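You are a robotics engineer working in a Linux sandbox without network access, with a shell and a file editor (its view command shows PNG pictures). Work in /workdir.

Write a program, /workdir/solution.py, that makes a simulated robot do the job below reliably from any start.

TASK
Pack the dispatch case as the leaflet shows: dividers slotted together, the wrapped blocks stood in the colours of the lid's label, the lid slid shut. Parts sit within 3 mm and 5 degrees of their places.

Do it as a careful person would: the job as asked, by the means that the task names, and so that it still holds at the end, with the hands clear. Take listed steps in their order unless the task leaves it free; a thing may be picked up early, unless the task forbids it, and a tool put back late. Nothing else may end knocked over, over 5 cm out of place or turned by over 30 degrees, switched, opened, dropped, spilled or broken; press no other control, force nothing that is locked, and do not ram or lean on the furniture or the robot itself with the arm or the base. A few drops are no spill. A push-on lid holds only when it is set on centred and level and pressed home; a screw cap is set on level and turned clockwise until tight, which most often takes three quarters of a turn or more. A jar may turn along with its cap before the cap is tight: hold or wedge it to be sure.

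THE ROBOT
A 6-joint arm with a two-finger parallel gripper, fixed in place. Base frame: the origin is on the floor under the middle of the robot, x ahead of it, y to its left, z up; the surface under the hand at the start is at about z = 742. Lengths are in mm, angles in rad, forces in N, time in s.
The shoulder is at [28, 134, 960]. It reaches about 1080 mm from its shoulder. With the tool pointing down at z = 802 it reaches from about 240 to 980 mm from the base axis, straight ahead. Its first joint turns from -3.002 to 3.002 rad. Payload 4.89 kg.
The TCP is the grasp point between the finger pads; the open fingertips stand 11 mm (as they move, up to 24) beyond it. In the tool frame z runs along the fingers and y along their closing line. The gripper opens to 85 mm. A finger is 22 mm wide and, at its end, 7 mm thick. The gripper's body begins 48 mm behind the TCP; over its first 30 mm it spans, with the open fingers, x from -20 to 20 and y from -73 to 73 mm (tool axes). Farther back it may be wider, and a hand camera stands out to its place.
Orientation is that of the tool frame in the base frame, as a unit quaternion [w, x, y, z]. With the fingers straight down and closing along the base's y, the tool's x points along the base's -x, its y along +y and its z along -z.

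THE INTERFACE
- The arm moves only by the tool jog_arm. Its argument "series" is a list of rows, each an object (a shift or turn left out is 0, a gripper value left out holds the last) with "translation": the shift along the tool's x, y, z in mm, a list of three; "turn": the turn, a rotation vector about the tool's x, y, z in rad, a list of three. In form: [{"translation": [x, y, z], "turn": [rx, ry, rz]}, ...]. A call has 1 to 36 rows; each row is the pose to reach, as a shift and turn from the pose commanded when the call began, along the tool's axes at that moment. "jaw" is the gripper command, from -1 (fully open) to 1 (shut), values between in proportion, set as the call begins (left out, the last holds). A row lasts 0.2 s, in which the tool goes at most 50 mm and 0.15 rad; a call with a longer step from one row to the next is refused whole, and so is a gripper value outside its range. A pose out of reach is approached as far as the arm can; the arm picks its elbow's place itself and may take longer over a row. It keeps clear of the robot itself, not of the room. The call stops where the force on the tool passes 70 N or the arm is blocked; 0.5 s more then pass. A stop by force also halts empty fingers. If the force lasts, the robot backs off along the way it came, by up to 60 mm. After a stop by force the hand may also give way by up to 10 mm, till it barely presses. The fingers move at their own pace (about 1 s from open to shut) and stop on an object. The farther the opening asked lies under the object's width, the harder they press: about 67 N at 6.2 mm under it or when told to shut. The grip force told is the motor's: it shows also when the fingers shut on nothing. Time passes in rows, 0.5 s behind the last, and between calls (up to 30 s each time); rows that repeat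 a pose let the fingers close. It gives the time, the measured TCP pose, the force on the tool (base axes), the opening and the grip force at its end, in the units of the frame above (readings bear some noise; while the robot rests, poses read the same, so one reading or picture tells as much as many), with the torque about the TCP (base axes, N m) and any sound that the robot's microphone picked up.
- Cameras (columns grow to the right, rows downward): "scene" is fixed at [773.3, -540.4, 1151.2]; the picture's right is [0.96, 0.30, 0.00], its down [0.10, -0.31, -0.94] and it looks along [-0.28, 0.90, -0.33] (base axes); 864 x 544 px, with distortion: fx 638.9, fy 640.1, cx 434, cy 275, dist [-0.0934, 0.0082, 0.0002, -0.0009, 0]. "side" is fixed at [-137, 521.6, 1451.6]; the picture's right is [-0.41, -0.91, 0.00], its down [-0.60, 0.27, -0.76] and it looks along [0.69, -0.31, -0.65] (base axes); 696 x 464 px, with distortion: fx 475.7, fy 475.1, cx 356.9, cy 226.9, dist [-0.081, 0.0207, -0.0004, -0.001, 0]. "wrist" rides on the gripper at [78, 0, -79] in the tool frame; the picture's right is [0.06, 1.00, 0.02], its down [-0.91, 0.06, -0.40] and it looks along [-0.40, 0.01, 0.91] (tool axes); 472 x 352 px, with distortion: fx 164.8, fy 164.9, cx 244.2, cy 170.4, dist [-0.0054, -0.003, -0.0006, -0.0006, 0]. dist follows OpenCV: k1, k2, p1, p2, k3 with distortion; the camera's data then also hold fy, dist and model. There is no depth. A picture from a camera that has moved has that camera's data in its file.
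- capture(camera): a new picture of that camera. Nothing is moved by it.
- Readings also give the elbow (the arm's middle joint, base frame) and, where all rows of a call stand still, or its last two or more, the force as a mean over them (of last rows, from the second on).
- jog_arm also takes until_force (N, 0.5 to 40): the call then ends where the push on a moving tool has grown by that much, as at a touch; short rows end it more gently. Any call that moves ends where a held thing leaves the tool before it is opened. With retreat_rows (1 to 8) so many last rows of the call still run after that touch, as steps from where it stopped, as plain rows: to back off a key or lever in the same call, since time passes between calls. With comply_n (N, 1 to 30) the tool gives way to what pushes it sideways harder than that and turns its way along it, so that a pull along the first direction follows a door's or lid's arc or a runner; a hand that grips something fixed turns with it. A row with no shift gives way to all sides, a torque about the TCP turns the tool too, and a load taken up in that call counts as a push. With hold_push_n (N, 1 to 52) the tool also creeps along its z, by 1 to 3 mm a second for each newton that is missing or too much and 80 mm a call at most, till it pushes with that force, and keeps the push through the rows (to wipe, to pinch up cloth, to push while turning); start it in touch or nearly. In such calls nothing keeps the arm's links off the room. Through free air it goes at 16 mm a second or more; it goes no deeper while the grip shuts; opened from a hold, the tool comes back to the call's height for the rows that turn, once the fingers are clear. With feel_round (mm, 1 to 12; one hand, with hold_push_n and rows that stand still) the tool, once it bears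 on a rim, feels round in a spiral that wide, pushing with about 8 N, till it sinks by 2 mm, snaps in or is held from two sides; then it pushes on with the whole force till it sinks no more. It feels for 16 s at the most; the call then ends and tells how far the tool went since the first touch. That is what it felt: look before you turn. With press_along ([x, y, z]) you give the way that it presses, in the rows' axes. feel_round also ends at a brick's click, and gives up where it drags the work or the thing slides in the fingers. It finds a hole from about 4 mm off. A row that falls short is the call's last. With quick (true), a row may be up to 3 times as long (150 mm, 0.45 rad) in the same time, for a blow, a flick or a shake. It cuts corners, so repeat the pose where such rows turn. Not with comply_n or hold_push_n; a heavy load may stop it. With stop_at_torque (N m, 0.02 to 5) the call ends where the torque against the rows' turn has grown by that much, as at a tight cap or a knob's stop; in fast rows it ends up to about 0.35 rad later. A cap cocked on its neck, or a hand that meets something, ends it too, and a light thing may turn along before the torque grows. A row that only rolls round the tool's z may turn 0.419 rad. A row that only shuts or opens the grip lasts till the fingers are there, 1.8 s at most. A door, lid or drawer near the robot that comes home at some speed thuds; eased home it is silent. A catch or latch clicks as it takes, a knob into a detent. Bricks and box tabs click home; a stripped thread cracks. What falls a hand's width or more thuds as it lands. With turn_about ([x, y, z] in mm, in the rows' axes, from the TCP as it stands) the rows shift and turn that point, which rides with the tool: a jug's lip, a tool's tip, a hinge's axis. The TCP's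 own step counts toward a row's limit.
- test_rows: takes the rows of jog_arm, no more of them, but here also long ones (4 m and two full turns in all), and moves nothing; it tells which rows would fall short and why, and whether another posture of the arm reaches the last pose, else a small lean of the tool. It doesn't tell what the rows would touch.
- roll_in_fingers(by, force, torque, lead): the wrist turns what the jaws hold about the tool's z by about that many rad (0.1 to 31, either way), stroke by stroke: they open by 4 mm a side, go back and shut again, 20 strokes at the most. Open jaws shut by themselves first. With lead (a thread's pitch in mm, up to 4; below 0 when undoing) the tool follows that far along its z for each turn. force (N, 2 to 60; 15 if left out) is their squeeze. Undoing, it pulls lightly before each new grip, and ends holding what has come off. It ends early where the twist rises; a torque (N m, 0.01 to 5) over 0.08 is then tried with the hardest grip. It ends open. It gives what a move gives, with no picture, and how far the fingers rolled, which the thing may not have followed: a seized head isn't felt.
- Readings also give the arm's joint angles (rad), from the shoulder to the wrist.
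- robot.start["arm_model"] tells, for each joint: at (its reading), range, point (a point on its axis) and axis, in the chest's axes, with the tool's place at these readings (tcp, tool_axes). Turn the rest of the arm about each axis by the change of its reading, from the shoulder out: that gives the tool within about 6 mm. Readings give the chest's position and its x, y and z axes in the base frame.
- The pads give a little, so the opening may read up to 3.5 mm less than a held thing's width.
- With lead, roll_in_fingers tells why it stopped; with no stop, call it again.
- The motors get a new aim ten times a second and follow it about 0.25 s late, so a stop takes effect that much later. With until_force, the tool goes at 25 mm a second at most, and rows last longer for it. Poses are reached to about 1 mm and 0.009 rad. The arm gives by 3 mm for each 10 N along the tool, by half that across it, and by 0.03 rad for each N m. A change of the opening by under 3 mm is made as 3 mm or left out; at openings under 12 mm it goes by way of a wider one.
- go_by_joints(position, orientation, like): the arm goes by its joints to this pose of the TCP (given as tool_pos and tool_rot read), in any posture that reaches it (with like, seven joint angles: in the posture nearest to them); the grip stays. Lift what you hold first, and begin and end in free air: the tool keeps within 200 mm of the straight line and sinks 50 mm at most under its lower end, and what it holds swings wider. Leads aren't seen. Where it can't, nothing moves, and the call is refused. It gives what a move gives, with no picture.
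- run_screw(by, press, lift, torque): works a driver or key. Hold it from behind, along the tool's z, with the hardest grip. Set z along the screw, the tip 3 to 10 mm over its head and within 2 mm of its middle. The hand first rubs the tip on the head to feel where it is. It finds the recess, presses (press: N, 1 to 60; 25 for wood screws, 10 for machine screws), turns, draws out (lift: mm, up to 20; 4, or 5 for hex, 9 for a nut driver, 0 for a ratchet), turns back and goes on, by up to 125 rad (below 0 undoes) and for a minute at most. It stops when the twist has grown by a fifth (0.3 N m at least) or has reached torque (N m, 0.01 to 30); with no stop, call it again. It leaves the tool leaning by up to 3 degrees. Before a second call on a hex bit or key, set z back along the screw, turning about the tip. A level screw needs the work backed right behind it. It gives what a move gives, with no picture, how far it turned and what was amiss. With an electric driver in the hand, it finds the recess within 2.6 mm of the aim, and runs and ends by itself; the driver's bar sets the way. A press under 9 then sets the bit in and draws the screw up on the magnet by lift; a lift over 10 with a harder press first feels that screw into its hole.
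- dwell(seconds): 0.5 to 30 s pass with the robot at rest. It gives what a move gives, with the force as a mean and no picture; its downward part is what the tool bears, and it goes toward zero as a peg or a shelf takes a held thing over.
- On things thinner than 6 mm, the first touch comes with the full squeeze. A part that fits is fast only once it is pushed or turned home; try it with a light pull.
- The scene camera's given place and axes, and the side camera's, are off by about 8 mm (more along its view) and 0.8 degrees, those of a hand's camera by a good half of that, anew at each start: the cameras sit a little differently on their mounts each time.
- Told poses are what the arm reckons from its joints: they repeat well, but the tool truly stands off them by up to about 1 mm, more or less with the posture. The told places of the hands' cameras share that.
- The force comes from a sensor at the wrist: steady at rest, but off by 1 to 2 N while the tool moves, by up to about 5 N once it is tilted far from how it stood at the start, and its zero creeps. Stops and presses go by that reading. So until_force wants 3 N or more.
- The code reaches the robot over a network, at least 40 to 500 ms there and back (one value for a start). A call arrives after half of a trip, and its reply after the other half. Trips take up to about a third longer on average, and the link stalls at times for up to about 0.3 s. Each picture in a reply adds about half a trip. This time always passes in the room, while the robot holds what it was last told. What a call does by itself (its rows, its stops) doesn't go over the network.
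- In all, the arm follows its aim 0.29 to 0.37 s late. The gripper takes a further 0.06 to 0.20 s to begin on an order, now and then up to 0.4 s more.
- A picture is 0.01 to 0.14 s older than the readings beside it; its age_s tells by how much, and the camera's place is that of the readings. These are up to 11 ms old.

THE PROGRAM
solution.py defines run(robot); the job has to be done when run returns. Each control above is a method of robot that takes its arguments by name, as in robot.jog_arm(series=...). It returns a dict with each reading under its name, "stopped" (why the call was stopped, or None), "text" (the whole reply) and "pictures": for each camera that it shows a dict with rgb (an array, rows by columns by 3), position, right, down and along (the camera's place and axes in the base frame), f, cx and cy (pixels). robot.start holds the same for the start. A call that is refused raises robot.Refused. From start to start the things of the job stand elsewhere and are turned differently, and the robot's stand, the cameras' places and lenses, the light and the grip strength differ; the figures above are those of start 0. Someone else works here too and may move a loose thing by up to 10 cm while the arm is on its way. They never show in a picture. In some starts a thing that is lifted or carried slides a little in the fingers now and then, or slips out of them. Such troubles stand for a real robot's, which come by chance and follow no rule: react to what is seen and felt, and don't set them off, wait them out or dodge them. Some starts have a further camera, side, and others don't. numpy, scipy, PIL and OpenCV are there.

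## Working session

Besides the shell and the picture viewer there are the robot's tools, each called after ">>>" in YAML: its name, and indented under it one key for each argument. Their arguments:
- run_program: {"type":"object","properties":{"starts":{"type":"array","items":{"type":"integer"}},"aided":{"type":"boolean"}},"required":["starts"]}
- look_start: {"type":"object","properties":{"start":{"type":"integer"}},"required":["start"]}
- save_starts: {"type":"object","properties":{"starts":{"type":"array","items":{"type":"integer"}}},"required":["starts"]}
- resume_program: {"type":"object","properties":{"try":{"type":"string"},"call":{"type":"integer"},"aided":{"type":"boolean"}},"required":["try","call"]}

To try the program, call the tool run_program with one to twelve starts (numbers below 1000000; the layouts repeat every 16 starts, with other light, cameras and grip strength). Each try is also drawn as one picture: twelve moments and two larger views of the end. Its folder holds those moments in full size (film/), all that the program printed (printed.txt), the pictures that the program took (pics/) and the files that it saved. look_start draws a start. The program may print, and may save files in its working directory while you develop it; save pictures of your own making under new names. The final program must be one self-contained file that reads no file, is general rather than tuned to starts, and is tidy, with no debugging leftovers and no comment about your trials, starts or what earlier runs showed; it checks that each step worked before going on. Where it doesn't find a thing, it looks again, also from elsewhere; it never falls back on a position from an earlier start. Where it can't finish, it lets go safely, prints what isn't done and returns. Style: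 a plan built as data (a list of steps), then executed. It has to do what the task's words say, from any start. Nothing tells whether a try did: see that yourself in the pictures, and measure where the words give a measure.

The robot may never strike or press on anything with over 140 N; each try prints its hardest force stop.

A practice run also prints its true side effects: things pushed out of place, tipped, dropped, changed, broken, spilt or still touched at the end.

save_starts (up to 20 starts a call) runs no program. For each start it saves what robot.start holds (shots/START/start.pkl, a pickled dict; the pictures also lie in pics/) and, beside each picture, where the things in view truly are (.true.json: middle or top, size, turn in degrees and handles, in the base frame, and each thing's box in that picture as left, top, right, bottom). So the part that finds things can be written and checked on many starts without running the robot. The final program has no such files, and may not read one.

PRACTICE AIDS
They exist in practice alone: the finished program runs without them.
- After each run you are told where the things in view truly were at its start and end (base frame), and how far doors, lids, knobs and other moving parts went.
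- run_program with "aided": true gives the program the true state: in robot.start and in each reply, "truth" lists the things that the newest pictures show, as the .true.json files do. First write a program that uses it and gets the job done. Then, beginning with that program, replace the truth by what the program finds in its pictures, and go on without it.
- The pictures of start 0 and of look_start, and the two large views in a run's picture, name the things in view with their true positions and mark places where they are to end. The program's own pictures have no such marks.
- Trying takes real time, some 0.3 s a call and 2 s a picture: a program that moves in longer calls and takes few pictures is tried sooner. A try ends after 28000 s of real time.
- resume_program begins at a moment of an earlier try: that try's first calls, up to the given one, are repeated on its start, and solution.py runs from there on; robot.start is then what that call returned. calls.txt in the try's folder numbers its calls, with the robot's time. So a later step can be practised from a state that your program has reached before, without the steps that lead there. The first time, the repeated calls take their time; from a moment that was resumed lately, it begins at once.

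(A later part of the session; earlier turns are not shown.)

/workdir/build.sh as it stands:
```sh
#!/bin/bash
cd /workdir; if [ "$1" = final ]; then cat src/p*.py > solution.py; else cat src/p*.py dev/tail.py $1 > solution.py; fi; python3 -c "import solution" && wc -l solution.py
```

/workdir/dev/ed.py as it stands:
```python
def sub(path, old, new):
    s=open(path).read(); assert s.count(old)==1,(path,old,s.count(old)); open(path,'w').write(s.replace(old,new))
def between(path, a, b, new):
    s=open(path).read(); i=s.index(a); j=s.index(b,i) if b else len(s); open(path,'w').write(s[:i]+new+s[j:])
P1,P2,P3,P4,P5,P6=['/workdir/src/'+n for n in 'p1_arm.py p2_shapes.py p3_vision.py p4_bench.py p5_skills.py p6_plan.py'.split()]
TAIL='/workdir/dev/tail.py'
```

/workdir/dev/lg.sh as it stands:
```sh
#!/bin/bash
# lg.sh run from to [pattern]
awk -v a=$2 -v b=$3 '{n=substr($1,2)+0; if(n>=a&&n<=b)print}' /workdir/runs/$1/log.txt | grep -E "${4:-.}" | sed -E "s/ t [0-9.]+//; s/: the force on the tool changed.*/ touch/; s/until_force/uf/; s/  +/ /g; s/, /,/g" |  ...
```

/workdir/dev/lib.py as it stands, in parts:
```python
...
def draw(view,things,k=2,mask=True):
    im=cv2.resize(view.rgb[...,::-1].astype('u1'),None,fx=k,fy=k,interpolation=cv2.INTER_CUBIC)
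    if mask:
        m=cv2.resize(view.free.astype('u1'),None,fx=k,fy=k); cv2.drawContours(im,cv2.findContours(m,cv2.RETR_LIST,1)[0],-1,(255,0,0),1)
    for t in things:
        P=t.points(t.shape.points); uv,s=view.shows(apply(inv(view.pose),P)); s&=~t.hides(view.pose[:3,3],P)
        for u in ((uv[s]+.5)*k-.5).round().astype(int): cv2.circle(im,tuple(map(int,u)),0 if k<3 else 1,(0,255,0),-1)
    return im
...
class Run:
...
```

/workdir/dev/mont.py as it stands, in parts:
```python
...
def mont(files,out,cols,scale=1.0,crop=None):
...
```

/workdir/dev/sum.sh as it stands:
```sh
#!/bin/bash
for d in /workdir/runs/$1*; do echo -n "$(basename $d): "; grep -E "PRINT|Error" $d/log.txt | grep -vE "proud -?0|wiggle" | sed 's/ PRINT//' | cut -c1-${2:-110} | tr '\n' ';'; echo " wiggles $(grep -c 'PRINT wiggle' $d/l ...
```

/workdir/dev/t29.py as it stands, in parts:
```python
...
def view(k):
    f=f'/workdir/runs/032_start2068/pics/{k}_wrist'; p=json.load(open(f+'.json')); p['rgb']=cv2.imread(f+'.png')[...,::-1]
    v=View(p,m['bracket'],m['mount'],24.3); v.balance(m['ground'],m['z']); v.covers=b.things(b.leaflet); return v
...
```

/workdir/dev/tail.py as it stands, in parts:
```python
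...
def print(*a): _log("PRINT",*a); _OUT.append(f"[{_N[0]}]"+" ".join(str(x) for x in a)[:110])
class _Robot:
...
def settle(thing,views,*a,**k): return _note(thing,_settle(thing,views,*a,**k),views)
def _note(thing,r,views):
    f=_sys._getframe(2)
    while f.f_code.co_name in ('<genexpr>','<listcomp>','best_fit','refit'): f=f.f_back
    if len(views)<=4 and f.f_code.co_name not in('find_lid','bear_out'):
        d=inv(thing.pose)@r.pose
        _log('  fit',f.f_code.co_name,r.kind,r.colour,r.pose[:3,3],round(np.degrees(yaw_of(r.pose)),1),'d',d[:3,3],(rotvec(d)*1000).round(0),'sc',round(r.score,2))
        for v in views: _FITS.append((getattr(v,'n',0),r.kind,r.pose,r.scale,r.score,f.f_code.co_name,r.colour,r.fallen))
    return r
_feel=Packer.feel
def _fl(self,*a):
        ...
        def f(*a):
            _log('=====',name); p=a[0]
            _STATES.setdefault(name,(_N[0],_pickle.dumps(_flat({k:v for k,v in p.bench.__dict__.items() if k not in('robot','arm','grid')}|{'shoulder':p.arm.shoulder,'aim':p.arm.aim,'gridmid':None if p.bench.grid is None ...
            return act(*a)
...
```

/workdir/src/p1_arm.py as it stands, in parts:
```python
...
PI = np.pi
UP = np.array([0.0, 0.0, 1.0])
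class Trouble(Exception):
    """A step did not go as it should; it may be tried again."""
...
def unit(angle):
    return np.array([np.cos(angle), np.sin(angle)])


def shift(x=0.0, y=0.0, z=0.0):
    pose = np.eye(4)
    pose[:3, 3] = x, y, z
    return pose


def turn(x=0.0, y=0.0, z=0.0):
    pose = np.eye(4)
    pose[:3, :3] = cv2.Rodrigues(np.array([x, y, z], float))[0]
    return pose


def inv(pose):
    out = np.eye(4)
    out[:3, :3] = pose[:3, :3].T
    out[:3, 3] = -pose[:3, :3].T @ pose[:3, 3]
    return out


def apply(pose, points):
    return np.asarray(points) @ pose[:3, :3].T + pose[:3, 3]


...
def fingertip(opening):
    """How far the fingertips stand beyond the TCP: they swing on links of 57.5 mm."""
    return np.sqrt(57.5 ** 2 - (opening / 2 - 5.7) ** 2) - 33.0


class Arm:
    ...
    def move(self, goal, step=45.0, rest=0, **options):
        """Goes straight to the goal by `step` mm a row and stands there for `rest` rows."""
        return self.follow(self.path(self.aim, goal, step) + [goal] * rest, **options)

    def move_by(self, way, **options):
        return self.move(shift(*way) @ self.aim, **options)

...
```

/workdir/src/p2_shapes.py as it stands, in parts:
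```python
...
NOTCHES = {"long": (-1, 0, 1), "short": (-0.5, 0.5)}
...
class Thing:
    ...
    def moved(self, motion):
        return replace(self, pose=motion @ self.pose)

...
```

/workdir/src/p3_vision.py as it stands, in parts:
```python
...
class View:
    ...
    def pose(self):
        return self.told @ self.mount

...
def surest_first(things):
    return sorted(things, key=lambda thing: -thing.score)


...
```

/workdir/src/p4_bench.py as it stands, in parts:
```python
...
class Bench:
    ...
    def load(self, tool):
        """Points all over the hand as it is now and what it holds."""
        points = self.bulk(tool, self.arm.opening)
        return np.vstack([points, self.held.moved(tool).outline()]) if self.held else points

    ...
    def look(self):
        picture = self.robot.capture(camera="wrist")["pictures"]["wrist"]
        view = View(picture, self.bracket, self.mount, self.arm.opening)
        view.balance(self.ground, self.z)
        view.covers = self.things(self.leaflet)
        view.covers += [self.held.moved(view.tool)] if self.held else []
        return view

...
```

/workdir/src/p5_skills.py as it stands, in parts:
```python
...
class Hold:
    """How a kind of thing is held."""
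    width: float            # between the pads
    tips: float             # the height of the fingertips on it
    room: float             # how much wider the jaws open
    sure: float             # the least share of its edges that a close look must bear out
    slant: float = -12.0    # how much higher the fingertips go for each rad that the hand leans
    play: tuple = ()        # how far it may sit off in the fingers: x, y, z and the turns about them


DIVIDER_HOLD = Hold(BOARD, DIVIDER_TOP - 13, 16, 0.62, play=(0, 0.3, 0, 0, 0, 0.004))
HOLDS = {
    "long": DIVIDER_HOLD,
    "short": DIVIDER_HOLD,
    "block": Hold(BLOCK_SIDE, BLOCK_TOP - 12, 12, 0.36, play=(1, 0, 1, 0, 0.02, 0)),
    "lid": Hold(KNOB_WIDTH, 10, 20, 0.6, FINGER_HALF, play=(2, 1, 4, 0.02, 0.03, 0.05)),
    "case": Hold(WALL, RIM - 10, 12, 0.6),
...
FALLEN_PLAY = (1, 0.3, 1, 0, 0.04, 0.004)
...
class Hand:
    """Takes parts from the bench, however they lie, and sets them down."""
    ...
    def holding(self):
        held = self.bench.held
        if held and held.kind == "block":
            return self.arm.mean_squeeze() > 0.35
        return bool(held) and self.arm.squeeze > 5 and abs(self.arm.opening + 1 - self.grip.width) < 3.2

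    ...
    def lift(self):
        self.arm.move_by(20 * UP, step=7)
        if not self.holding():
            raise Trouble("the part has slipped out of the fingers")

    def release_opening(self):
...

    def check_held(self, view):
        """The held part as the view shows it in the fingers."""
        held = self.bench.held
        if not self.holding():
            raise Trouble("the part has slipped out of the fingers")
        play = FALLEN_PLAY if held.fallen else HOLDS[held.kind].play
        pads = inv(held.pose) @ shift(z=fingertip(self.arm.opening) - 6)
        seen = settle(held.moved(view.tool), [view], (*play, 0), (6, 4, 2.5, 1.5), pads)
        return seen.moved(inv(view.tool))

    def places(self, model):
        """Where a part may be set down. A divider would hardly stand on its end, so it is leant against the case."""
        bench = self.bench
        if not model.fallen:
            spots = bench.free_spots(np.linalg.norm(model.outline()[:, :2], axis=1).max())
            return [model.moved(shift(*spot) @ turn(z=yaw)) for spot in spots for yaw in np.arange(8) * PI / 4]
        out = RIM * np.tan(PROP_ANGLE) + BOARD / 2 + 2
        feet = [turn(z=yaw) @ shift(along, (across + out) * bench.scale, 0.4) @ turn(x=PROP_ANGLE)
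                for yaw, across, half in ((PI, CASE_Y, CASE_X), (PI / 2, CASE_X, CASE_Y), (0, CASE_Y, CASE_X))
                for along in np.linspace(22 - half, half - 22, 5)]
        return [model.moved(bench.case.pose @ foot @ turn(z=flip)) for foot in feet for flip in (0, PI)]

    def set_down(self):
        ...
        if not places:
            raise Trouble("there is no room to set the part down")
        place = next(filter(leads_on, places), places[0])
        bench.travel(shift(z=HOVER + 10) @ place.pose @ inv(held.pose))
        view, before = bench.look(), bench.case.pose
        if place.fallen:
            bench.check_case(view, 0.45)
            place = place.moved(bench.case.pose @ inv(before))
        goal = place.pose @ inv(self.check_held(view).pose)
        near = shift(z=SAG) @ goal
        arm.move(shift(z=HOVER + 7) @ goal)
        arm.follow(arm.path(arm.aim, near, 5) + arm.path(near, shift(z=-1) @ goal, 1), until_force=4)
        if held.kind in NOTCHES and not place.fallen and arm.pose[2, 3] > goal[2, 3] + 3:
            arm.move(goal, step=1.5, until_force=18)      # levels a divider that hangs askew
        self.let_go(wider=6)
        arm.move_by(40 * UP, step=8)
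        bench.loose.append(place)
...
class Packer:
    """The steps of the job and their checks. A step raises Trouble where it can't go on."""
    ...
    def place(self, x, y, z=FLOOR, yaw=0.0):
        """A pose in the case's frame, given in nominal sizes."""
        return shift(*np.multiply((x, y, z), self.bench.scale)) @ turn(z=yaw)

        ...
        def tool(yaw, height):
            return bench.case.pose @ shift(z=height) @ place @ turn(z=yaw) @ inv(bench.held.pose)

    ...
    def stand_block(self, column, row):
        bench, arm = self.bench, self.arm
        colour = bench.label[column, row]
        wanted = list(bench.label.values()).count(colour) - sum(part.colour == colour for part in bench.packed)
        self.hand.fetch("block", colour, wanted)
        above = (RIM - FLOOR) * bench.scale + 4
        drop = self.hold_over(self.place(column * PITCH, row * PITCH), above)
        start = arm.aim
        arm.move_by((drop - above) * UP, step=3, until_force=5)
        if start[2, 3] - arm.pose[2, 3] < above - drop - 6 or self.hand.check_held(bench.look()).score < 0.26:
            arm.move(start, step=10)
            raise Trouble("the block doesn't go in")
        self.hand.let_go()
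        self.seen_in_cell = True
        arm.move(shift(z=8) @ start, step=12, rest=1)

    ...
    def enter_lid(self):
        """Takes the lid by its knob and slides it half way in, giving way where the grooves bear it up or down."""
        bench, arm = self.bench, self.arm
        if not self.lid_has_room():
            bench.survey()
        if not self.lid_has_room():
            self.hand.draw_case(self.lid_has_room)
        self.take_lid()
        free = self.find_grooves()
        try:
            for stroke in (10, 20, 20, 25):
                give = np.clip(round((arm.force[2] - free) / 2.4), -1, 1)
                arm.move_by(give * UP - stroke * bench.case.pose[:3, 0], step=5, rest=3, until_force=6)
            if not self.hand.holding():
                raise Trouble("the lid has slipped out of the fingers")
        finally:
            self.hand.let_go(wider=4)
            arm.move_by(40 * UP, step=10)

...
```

```bash
cd /workdir/dev && cat > e9.py <<'E'
from ed import *
sub(P5,'''    play: tuple = ()        # how far it may sit off in the fingers: x, y, z and the turns about them
''','''    play: tuple = ()        # how far it may sit off in the fingers: x, y, z and the turns about them
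    sits: float = 0.0       # the least share of its edges that shows when it sits well there
''')
sub(P5,'''0.36, play=(1, 0, 1, 0, 0.02, 0)),''','''0.36, play=(1, 0, 1, 0, 0.02, 0), sits=0.3),''')
sub(P5,'''play=(2, 1, 4, 0.02, 0.03, 0.05)),''','''play=(2, 1, 4, 0.02, 0.03, 0.05), sits=0.6),''')
between(P5,'    def check_held(','    def places(','''    def find_held(self, view, slide=0.0, tilt=0.0):
        """The held part as the view shows it in the fingers, supposing that it has slid and tilted by about so much."""
        held, pads = self.bench.held, shift(z=fingertip(self.arm.opening) - 6)
        play = FALLEN_PLAY if held.fallen else HOLDS[held.kind].play
        guess = held.moved(view.tool @ pads @ shift(z=slide) @ turn(y=tilt) @ inv(pads))
        return settle(guess, [view], (*play, 0), (6, 4, 2.5, 1.5), inv(held.pose) @ pads).moved(inv(view.tool))

    def check_grip(self):
        if not self.holding():
            raise Trouble("the part has slipped out of the fingers")

    def check_held(self, view):
        """The held part as the view shows it, provided that it still sits about as it was taken."""
        self.check_grip()
        seen = self.find_held(view)
        if seen.score < HOLDS[seen.kind].sits:
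            raise Trouble("the part has shifted in the fingers")
        return seen

    def search_held(self, view):
        """The held part as a view against the bare bench shows it, however it has shifted."""
        self.check_grip()
        shifts = product(range(-12, 13, 4), np.linspace(-0.24, 0.24, 5))
        as_taken, shifted = self.find_held(view), surest_first(self.find_held(view, *by) for by in shifts)[0]
        return shifted if shifted.score > max(0.5, as_taken.score + 0.15) else as_taken

''')
sub(P5,'''        self.arm.move_by(20 * UP, step=7)
        if not self.holding():
            raise Trouble("the part has slipped out of the fingers")
''','''        self.arm.move_by(20 * UP, step=7)
        self.check_grip()
''')
sub(P5,'''            if not self.hand.holding():
                raise Trouble("the lid has slipped out of the fingers")
''','''            self.hand.check_grip()
''')
sub(P5,'goal = place.pose @ inv(self.check_held(view).pose)','goal = place.pose @ inv(self.search_held(view).pose)')
sub(P5,'''        arm.move_by((drop - above) * UP, step=3, until_force=5)
        if start[2, 3] - arm.pose[2, 3] < above - drop - 6 or self.hand.check_held(bench.look()).score < 0.26:
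            arm.move(start, step=10)
            raise Trouble("the block doesn't go in")
''','''        arm.move_by((drop - above) * UP, step=3, until_force=4)
        if start[2, 3] - arm.pose[2, 3] < above - drop - 6:
            raise Trouble("the block doesn't go in")
        self.hand.check_held(bench.look())
''')
sub(TAIL,"'<genexpr>','<listcomp>','best_fit','refit')","'<genexpr>','<listcomp>','best_fit','refit','find_held')")
sub(TAIL,"not in('find_lid','bear_out')","not in('find_lid','bear_out','search_held')")
sub(TAIL,"_feel=Packer.feel","""_sh=Hand.search_held
def _sh2(self,view):
    r=_sh(self,view); (lambda: _note(self.bench.held.moved(view.tool),r.moved(view.tool),[view]))(); return r
Hand.search_held=_sh2
_feel=Packer.feel""")
E
python3 e9.py; cd ..; ./build.sh; cd dev; cat > t35.py <<'E'
from state import *
import re
O=pickle.load(open('h1.pkl','rb'))+pickle.load(open('h2.pkl','rb')); ims=[]
for name,n,kind,col,fallen,nxt,A in O:
    if nxt=='set_down' and A[:,3].max()>A[0,3]+0.12:
        print(name,n,kind,fallen,A[0],A[A[:,3].argmax()])
        R=Run(name); v=R.view(n); f=[f for f in R.fits if f[0]==n and f[5]=='check_held'][0]; t=Thing(kind,f[2],f[3],0,col,fallen)
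        pads=v.tool@shift(z=fingertip(R.meta[n]['opening'])-6); M=lambda a:pads@shift(a[0],0,a[1])@turn(y=a[2])@inv(pads)
        t2=t.moved(M(A[A[:,3].argmax()])@inv(M(A[0])))
        for x in (t,t2): ims.append(draw(v,[x],3,False)[20*3:250*3,170*3:320*3])
mont(ims[::2]+ims[1::2],'/workdir/dev/a.png',len(ims)//2)
E
python3 t35.py
```

```text
1981 solution.py
030_start0 527 short True [-0.06 -0.24 -0.    0.52] [2.35 1.35 0.17 0.79]
030_start10 183 long True [-0.01  0.02 -0.    0.13] [-0.03 -7.96 -0.    0.36]
030_start11 183 long True [-0.    0.   -0.    0.36] [ 0.04  3.94 -0.24  0.53]
030_start11 497 short True [-0.08  0.04 -0.    0.5 ] [-0.04  4.07  0.24  0.65]
030_start2 175 long True [-0.02 -0.02 -0.    0.35] [-0.06 -0.07 -0.12  0.49]
030_start3 445 short True [-0.22  0.38 -0.    0.58] [-1.78  6.84  0.13  0.85]
026_start4 179 short False [-0.   -0.    0.    0.52] [-0.    4.   -0.24  0.75]
027_start70 153 short True [-0.33  0.51  0.01  0.59] [-1.89  7.23  0.16  0.81]
```

View /workdir/dev/a.png

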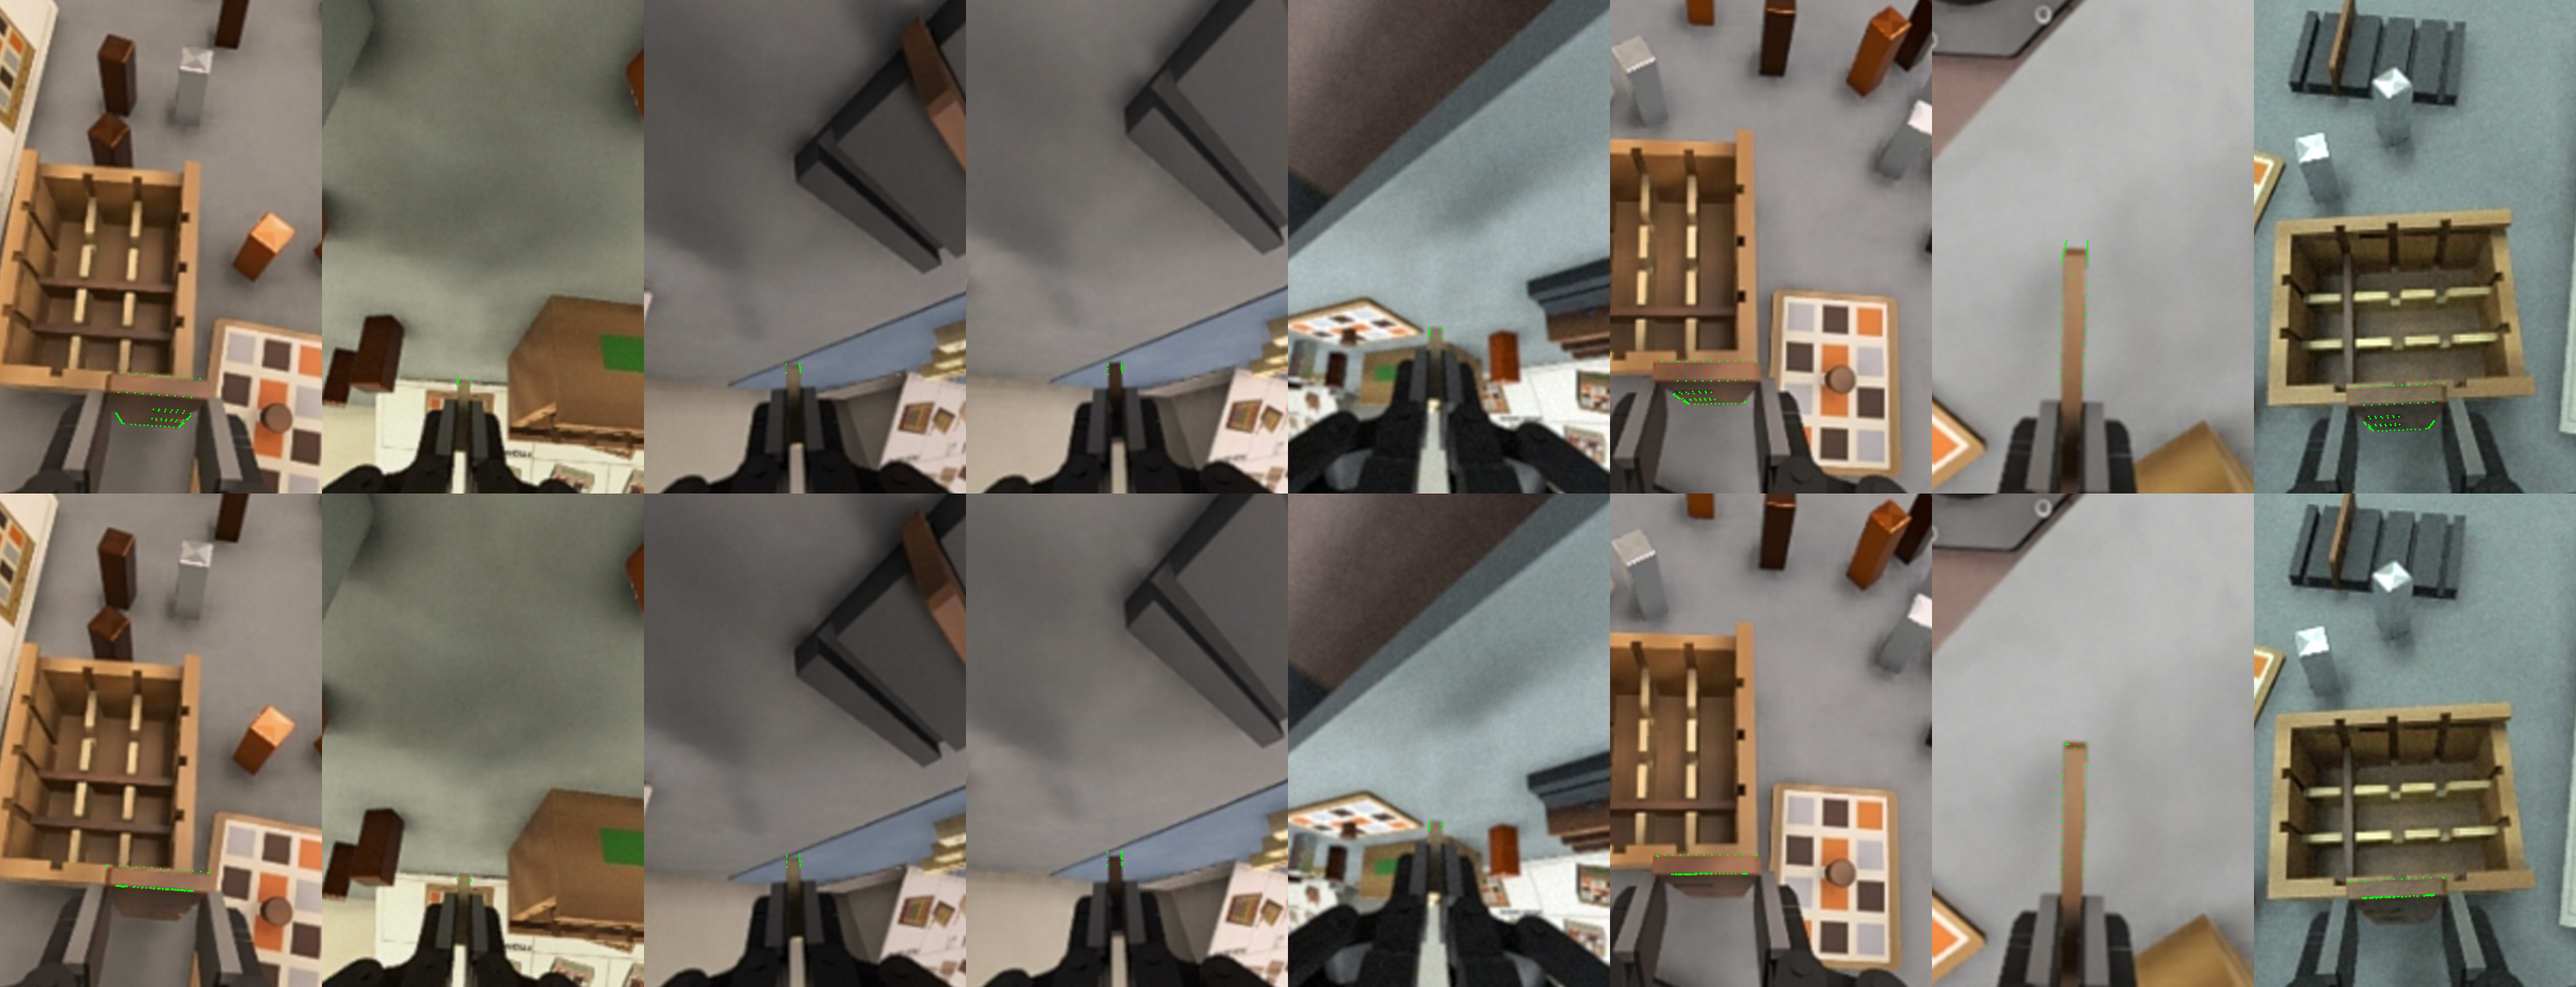

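```bash
cd /workdir/dev && cat > e10.py <<'E'
from ed import *
between(P5,'    def search_held(','    def places(','''    def search_held(self, view):
        """The held part as a view against the bare bench shows it, however a block or the lid may have shifted."""
        self.check_grip()
        as_taken = self.find_held(view)
        if as_taken.kind in NOTCHES:
            return as_taken
        shifts = product(range(-12, 13, 4), np.linspace(-0.24, 0.24, 5))
        shifted = surest_first(self.find_held(view, *by) for by in shifts)[0]
        return shifted if shifted.score > as_taken.score + 0.15 else as_taken

''')
E
python3 e10.py; cd ..; ./build.sh; cat dev/mkresume.py; cat dev/drop.py; cat dev/first6.py
```

```text
1984 solution.py
# mkresume.py RUN "step name" [last step name] -> dev/resume.py ; prints call
import sys,pickle,base64,zlib
S,_=pickle.load(open(f'/workdir/runs/{sys.argv[1]}/states.pkl','rb'))
name=[k for k in S if sys.argv[2] in k][0]; n,blob=S[name]; count=int(sys.argv[3]) if len(sys.argv)>3 else 99
open('/workdir/dev/resume.py','w').write(f'''
import base64 as _b64, zlib as _zl
def _unflat(x):
    if isinstance(x,tuple) and x and x[0]=='THING': return Thing(**x[1])
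    if isinstance(x,list): return [_unflat(y) for y in x]
    if isinstance(x,dict): return {{k:_unflat(v) for k,v in x.items()}}
    return x
def _init(self,robot):
    d=_unflat(_pickle.loads(_zl.decompress(_b64.b64decode({base64.b64encode(zlib.compress(blob))!r}))))
    a=self.arm=Arm.__new__(Arm); a.robot=robot; a.shoulder=d.pop('shoulder'); a.aim=d.pop('aim'); a.read(robot.dwell(seconds=0.5))
    b=self.bench=Bench.__new__(Bench); g=d.pop('gridmid'); b.__dict__.update(d); b.robot=robot; b.arm=a; b.grid=plane_grid(g[:2],620,g[2],5)
    self.hand=Hand(b); self.seen_in_cell=False
Packer.__init__=_init
_plan2=plan
def plan():
    s=_plan2(); i=[x[0] for x in s].index({name!r}); return s[i:i+{count}]
''')
print(name,n)
# fault injection: lets go of parts on the way
import os as _os
_RNG=np.random.default_rng(int.from_bytes(_os.urandom(4),'big'))
_DROPPED=set(); _STEP=[None]; _ARMED=[False]
_KINDS=globals().get('_KINDS',('long','short')); _ROWS=globals().get('_ROWS',(2,16))
_hold_over=Packer.hold_over
def _ho(self,place,above):
    key=tuple(place[:2,3].round())
    if self.bench.held.kind in _KINDS and key not in _DROPPED:
        _DROPPED.add(key); _ARMED[0]=True
    return _hold_over(self,place,above)
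Packer.hold_over=_ho
_fol=Arm.follow
def _follow(self,poses,**o):
    if _ARMED[0]:
        _ARMED[0]=False; k=min(int(_RNG.integers(*_ROWS)),len(poses)-2); op=self.opening
        print('INJECT',k,len(poses))
        if not _fol(self,poses[:k]): return False
        _fol(self,poses[k:k+2],jaw=jaw_command(op+10))
        _fol(self,[self.aim],jaw=jaw_command(op-0.5 if 22<op<27 else 0))
        return False
    return _fol(self,poses,**o)
Arm.follow=_follow

_plan3=plan
def plan(): return _plan3()[:6]
```

```bash
cd /workdir && cat > dev/miss.py <<'E'
# fault injection: aims blocks beside their cells, knocks the lid askew
import os as _os
_RNG=np.random.default_rng(int.from_bytes(_os.urandom(4),'big'))
_MISSED=set()
_lu=Packer.line_up
def _line_up(self,place):
    _lu(self,place); k=self.bench.held.kind; key=tuple(place[:2,3].round())
    if key in _MISSED: return
    _MISSED.add(key)
    if k=='block' and abs(key[1])<5:
        way=apply(self.bench.case.pose,(0,4*_RNG.choice([-1,1]),0))-self.bench.case.pose[:3,3] if abs(key[0])>30 else apply(self.bench.case.pose,(*4*unit(_RNG.integers(4)*PI/2),0))-self.bench.case.pose[:3,3]
        print('INJECT',way); self.arm.move_by(way,rest=2)
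    if k=='lid':
        print('INJECT lid'); a=self.arm; s=a.aim; x=self.bench.case.pose[:3,0]
        a.move_by(30*UP); a.move_by(-14*x); a.move_by(-40*UP,step=3,until_force=20); a.move_by(40*UP,step=10); a.move_by(14*x); a.move(shift(z=25)@s,rest=1); _lu(self,place)
Packer.line_up=_line_up
E
./build.sh dev/miss.py
```

```text
2000 solution.py
```

>>> run_program:
  starts: [6,3,9]
  aided: true

```text
start 6: the program ran to its end; ended at 2671 s after 1351 calls; force stops 0; side effects: none; picture: runs/034_start6/film.png
truly, at the start (base frame, mm): dispatch case middle [277.0, 640.0, 787.0], turned 101.0 degrees; long divider middle [0.0, 510.0, 767.0], turned 1.0 degrees; long divider middle [-1.0, 578.0, 767.0], turned -179.0 degrees; short divider middle [-2.0, 612.0, 767.0], turned 1.0 degrees; short divider middle [-1.0, 544.0, 767.0], turned 1.0 degrees; short divider middle [-2.0, 646.0, 767.0], turned -179.0 degrees; copper wrapped block middle [501.0, 424.0, 775.0], turned 103.0 degrees; silver wrapped block middle [156.0, 555.0, 775.0], turned 23.0 degrees; dark wrapped block middle [576.0, 600.0, 775.0], turned 39.0 degrees; silver wrapped block middle [549.0, 723.0, 775.0], turned -103.0 degrees; dark wrapped block middle [425.0, 399.0, 775.0], turned -25.0 degrees; copper wrapped block middle [353.0, 526.0, 775.0], turned 116.0 degrees; copper wrapped block middle [437.0, 485.0, 775.0], turned 142.0 degrees; dark wrapped block middle [512.0, 490.0, 775.0], turned -128.0 degrees; silver wrapped block middle [84.0, 608.0, 775.0], turned 138.0 degrees; dark wrapped block middle [455.0, 573.0, 775.0], turned 159.0 degrees
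truly, at the end (base frame, mm): dispatch case middle [291.0, 575.0, 787.0], turned 127.0 degrees; long divider middle [304.0, 585.0, 771.0], turned -53.0 degrees; long divider middle [277.0, 564.0, 771.0], turned -53.0 degrees; short divider middle [291.0, 575.0, 771.0], turned 37.0 degrees; short divider middle [312.0, 548.0, 771.0], turned 37.0 degrees; short divider middle [271.0, 602.0, 771.0], turned 37.0 degrees; copper wrapped block middle [281.0, 588.0, 783.0], turned -142.0 degrees; silver wrapped block middle [349.0, 555.0, 783.0], turned 37.0 degrees; dark wrapped block middle [323.0, 534.0, 783.0], turned 127.0 degrees; silver wrapped block middle [274.0, 541.0, 783.0], turned -143.0 degrees; dark wrapped block middle [328.0, 582.0, 783.0], turned -52.0 degrees; copper wrapped block middle [293.0, 513.0, 783.0], turned -143.0 degrees; copper wrapped block middle [301.0, 562.0, 783.0], turned -143.0 degrees; dark wrapped block middle [260.0, 615.0, 783.0], turned -53.0 degrees; silver wrapped block middle [233.0, 596.0, 783.0], turned 127.0 degrees; dark wrapped block middle [253.0, 568.0, 783.0], turned 127.0 degrees
[1351]The case is packed and shut. cpu 706

start 3: the program ran to its end; ended at 2235 s after 1267 calls; force stops 0; side effects: none; picture: runs/034_start3/film.png
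truly, at the start (base frame, mm): dispatch case middle [339.0, 756.0, 788.0], turned 22.0 degrees; long divider middle [135.0, 749.0, 767.0], turned -4.0 degrees; long divider middle [128.0, 642.0, 767.0], turned -4.0 degrees; short divider middle [137.0, 785.0, 767.0], turned -4.0 degrees; short divider middle [123.0, 679.0, 767.0], turned -4.0 degrees; short divider middle [133.0, 713.0, 767.0], turned -4.0 degrees; copper wrapped block middle [722.0, 542.0, 776.0], turned 81.0 degrees; silver wrapped block middle [481.0, 841.0, 776.0], turned -128.0 degrees; dark wrapped block middle [461.0, 544.0, 776.0], turned 86.0 degrees; silver wrapped block middle [521.0, 611.0, 776.0], turned 176.0 degrees; dark wrapped block middle [645.0, 631.0, 776.0], turned -26.0 degrees; copper wrapped block middle [597.0, 663.0, 776.0], turned 153.0 degrees; copper wrapped block middle [603.0, 517.0, 776.0], turned -172.0 degrees; dark wrapped block middle [741.0, 744.0, 776.0], turned 139.0 degrees; silver wrapped block middle [594.0, 593.0, 776.0], turned 53.0 degrees; dark wrapped block middle [579.0, 754.0, 776.0], turned -160.0 degrees
truly, at the end (base frame, mm): 
[1267]Not done: stand block 3 of row 3; stand block 4 of row 3; enter the lid in its grooves; slide the lid shut cpu 180

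start 9: the program ran to its end; ended at 1559 s after 890 calls; force stops 0; side effects: none; picture: runs/034_start9/film.png
truly, at the start (base frame, mm): dispatch case middle [227.0, 751.0, 782.0], turned -21.0 degrees; long divider middle [12.0, 728.0, 761.0], turned -5.0 degrees; long divider middle [15.0, 764.0, 761.0], turned -5.0 degrees; short divider middle [8.0, 620.0, 761.0], turned -5.0 degrees; short divider middle [6.0, 657.0, 761.0], turned -5.0 degrees; short divider middle [9.0, 692.0, 761.0], turned -5.0 degrees; copper wrapped block middle [609.0, 633.0, 770.0], turned 33.0 degrees; silver wrapped block middle [520.0, 629.0, 770.0], turned 168.0 degrees; dark wrapped block middle [471.0, 557.0, 770.0], turned -122.0 degrees; silver wrapped block middle [544.0, 533.0, 770.0], turned 118.0 degrees; dark wrapped block middle [303.0, 612.0, 770.0], turned 24.0 degrees; copper wrapped block middle [469.0, 723.0, 770.0], turned 115.0 degrees; copper wrapped block middle [416.0, 695.0, 770.0], turned 50.0 degrees; dark wrapped block middle [444.0, 484.0, 770.0], turned -157.0 degrees; silver wrapped block middle [400.0, 836.0, 770.0], turned -118.0 degrees; dark wrapped block middle [387.0, 609.0, 770.0], turned -67.0 degrees
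truly, at the end (base frame, mm): dispatch case middle [226.0, 752.0, 782.0], turned -21.0 degrees; long divider middle [219.0, 736.0, 765.0], turned -21.0 degrees; long divider middle [232.0, 769.0, 765.0], turned -21.0 degrees; short divider middle [259.0, 739.0, 765.0], turned 69.0 degrees; short divider middle [193.0, 765.0, 765.0], turned 69.0 degrees; short divider middle [226.0, 752.0, 765.0], turned 69.0 degrees; copper wrapped block middle [244.0, 745.0, 778.0], turned 68.0 degrees; silver wrapped block middle [289.0, 767.0, 778.0], turned 159.0 degrees; dark wrapped block middle [175.0, 772.0, 778.0], turned -21.0 degrees; silver wrapped block middle [222.0, 793.0, 778.0], turned 158.0 degrees; dark wrapped block middle [277.0, 733.0, 778.0], turned -21.0 degrees; copper wrapped block middle [209.0, 759.0, 778.0], turned 159.0 degrees; copper wrapped block middle [188.0, 807.0, 778.0], turned 69.0 degrees; dark wrapped block middle [196.0, 725.0, 778.0], turned 159.0 degrees; silver wrapped block middle [162.0, 738.0, 778.0], turned -111.0 degrees; dark wrapped block middle [255.0, 779.0, 778.0], turned -21.0 degrees
[890]The case is packed and shut. cpu 93
```

```bash
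cd /workdir && dev/sum.sh 034 90
```

```text
034_start3: [342] INJECT [-1.5   3.71  0.  ];[344] stand block 1 of row 2: the block doesn't go in;[446] INJECT [-1.5   3.71  0.  ];[484] INJECT [-1.5   3.71  0.  ];[553] INJECT [-1.5   3.71  0.  ];[665] stand block 2 of row 3: the block doesn't go in;[796] stand block 3 of row 3: the block doesn't go in;[823] stand block 3 of row 3: the part has slipped out of the fingers;[929] stand block 3 of row 3: the block doesn't go in;[990] stand block 3 of row 3: the block doesn't go in;[1054] stand block 3 of row 3: the block doesn't go in;[1121] stand block 3 of row 3: the part has shifted in the fingers;[1185] stand block 3 of row 3: the block doesn't go in;[1253] stand block 3 of row 3: the part has shifted in the fingers;[1267] Not done: stand block 3 of row 3; stand block 4 of row 3; enter the lid in its groo; wiggles 0
034_start6: [46] slot in long divider 1: the arm was stopped on its way;[158] slot in long divider 2: the part has slipped out of the fingers;[229] slot in long divider 2: there is no room to set the part down;[289] slot in short divider 1: the arm was stopped on its way;[707] INJECT [3.92 0.78 0.  ];[709] stand block 1 of row 2: the block doesn't go in;[810] INJECT [-0.78  3.92  0.  ];[812] stand block 2 of row 2: the block doesn't go in;[917] INJECT [ 0.78 -3.92  0.  ];[919] stand block 3 of row 2: the block doesn't go in;[1028] INJECT [-3.92 -0.78  0.  ];[1030] stand block 4 of row 2: the block doesn't go in;[1314] INJECT lid;[1342] lid 57.5;[1344] lid 57.5;[1351] lid 0.5;[1351] The case is packed and shut.; wiggles 0
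034_start9: [37] proud -1.5;[330] INJECT [-1.45 -3.73  0.  ];[332] stand block 1 of row 2: the block doesn't go in;[429] INJECT [-1.45 -3.73  0.  ];[431] stand block 2 of row 2: the block doesn't go in;[529] INJECT [-3.73  1.45  0.  ];[531] stand block 3 of row 2: the block doesn't go in;[628] INJECT [1.45 3.73 0.  ];[630] stand block 4 of row 2: the block doesn't go in;[861] INJECT lid;[881] lid 65.7;[883] lid 65.5;[890] lid 0.2;[890] The case is packed and shut.; wiggles 0
```

```bash
cd /workdir && dev/lg.sh 034_start3 330 935 "TRUTH (long|short|disp)|stand_block .*uf|stand_block .*until|PRINT|block_is_in|SLID|STOCK" 170 | head -70
```

```text
[342] PRINT INJECT [-1.5 3.71 0. ]
[344] SLID block [ -0.5 -0.4 -10.9] 1
[344] stand_block 1673 23 {'uf': 4} [287.1,740.0,852.0] F [-1.0,-0.9,0.0] T [0.14,-0.12,-0.01] op 25.7 4.7 stopped in row 21 touch
[344] PRINT stand block 1 of row 2: the block doesn't go in
[359] SLID block [ -0.2 -0.4 -11.1] 9
[366] STOCK 8.3 z 746.4 scale 1.026 mount [ 0.94 -1.39 4.82] [ 4.47 -6.52 -0.31]
[367] SLID block [ -0.3 -0.7 -10.1] 0
[408] stand_block 1673 24 {'uf': 4} [287.0,735.4,837.0] F [-1.3,-0.6,1.3] T [0.11,-0.2,0.02] op 25.7 4.1 
[415] fit block_is_in block dark [287.23 736.58 754.56] 18.5 d [-0.67 1.56 0. ] [ 0. 0. -60.] sc 0.51
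[446] PRINT INJECT [-1.5 3.71 0. ]
[448] SLID block [ 0. -0.1 -24.1] 1
[448] stand_block 1673 24 {'uf': 4} [320.7,751.9,838.0] F [-0.4,-0.6,3.3] T [0.16,-0.06,0.01] op 25.7 4.5 
[455] fit block_is_in block copper [322.04 748.47 754.56] 19.9 d [ 0.07 -0.73 0. ] [ 0. 0. -37.] sc 0.5
[484] PRINT INJECT [-1.5 3.71 0. ]
[486] SLID block [ -0.3 0. -23.4] 1
[486] stand_block 1673 24 {'uf': 4} [353.2,765.6,838.4] F [-0.7,-1.5,1.1] T [0.25,-0.08,0.02] op 25.7 1.3 
[493] fit block_is_in block copper [355.19 762.15 754.56] 23.6 d [ 0.19 -0.28 0. ] [ 0. 0. 28.] sc 0.62
[553] PRINT INJECT [-1.5 3.71 0. ]
[555] SLID block [ -1. 0.3 -23.6] 1
[555] stand_block 1673 24 {'uf': 4} [386.9,779.1,837.4] F [-0.4,-0.3,2.3] T [0.12,-0.05,0.0] op 25.4 4.6 
[562] fit block_is_in block dark [386.7 776.67 754.56] 27.2 d [-0.92 1.47 0. ] [ 0. 0. 91.] sc 0.28
[595] stand_block 1673 18 {'uf': 4} [301.5,701.8,854.3] F [-0.3,-0.5,1.1] T [0.08,-0.02,0.03] op 25.7 3.8 
[602] fit block_is_in block silver [302.67 702.08 754.56] 24.1 d [ 0.64 -0.06 0. ] [ 0. 0. 36.] sc 0.73
[665] SLID block [ 2.1 0.1 -23.7] 14
[665] stand_block 1673 24 {'uf': 4} [336.4,714.6,864.1] F [-0.5,-0.7,-0.5] T [0.13,-0.08,0.01] op 25.7 4.0 stopped in row 17 touch
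[665] PRINT stand block 2 of row 3: the block doesn't go in
[680] SLID block [ 1.2 -0.5 -24.1] 22
[687] STOCK 9.0 z 746.4 scale 1.026 mount [ 0.94 -1.39 4.82] [ 4.47 -6.52 -0.31]
[688] SLID block [ 1.7 -0.3 -23.3] 14
[693] SLID block [ 1.7 -0. -23.4] 2
[728] SLID block [-17.1 -0.4 -5.4] 107
[728] stand_block 1673 23 {'uf': 4} [336.0,715.7,838.9] F [-0.1,0.0,2.7] T [0.07,0.02,0.02] op 25.7 4.4 
[735] fit block_is_in block dark [334.88 714.19 754.56] 19.9 d [-0.71 -1.12 0. ] [ 0. 0. -35.] sc 0.26
[796] stand_block 1673 23 {'uf': 4} [367.8,729.6,889.3] F [-0.4,-0.9,2.0] T [0.17,-0.04,0.01] op 25.7 1.1 stopped in row 8 touch
[796] PRINT stand block 3 of row 3: the block doesn't go in
[811] SLID block [-0.2 -0.4 -0.8] 9
[818] STOCK 8.6 z 746.4 scale 1.026 mount [ 0.94 -1.39 4.82] [ 4.47 -6.52 -0.31]
[819] SLID block [ 39.5 -18.1 81. ] 90
[823] PRINT stand block 3 of row 3: the part has slipped out of the fingers
[824] SLID block [ 39.1 -18.1 119.1] 90
[863] STOCK 40.5 z 746.4 scale 1.026 mount [ 0.94 -1.39 4.82] [ 4.47 -6.52 -0.31]
[891] SLID block [-0.5 -0.3 -0.8] 180
[929] SLID block [ -0.7 -0.3 -12.8] 180
[929] stand_block 1673 23 {'uf': 4} [368.1,728.2,876.0] F [-0.9,-1.3,0.1] T [0.23,-0.11,0.0] op 25.7 0.9 stopped in row 12 touch
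[929] PRINT stand block 3 of row 3: the block doesn't go in
```

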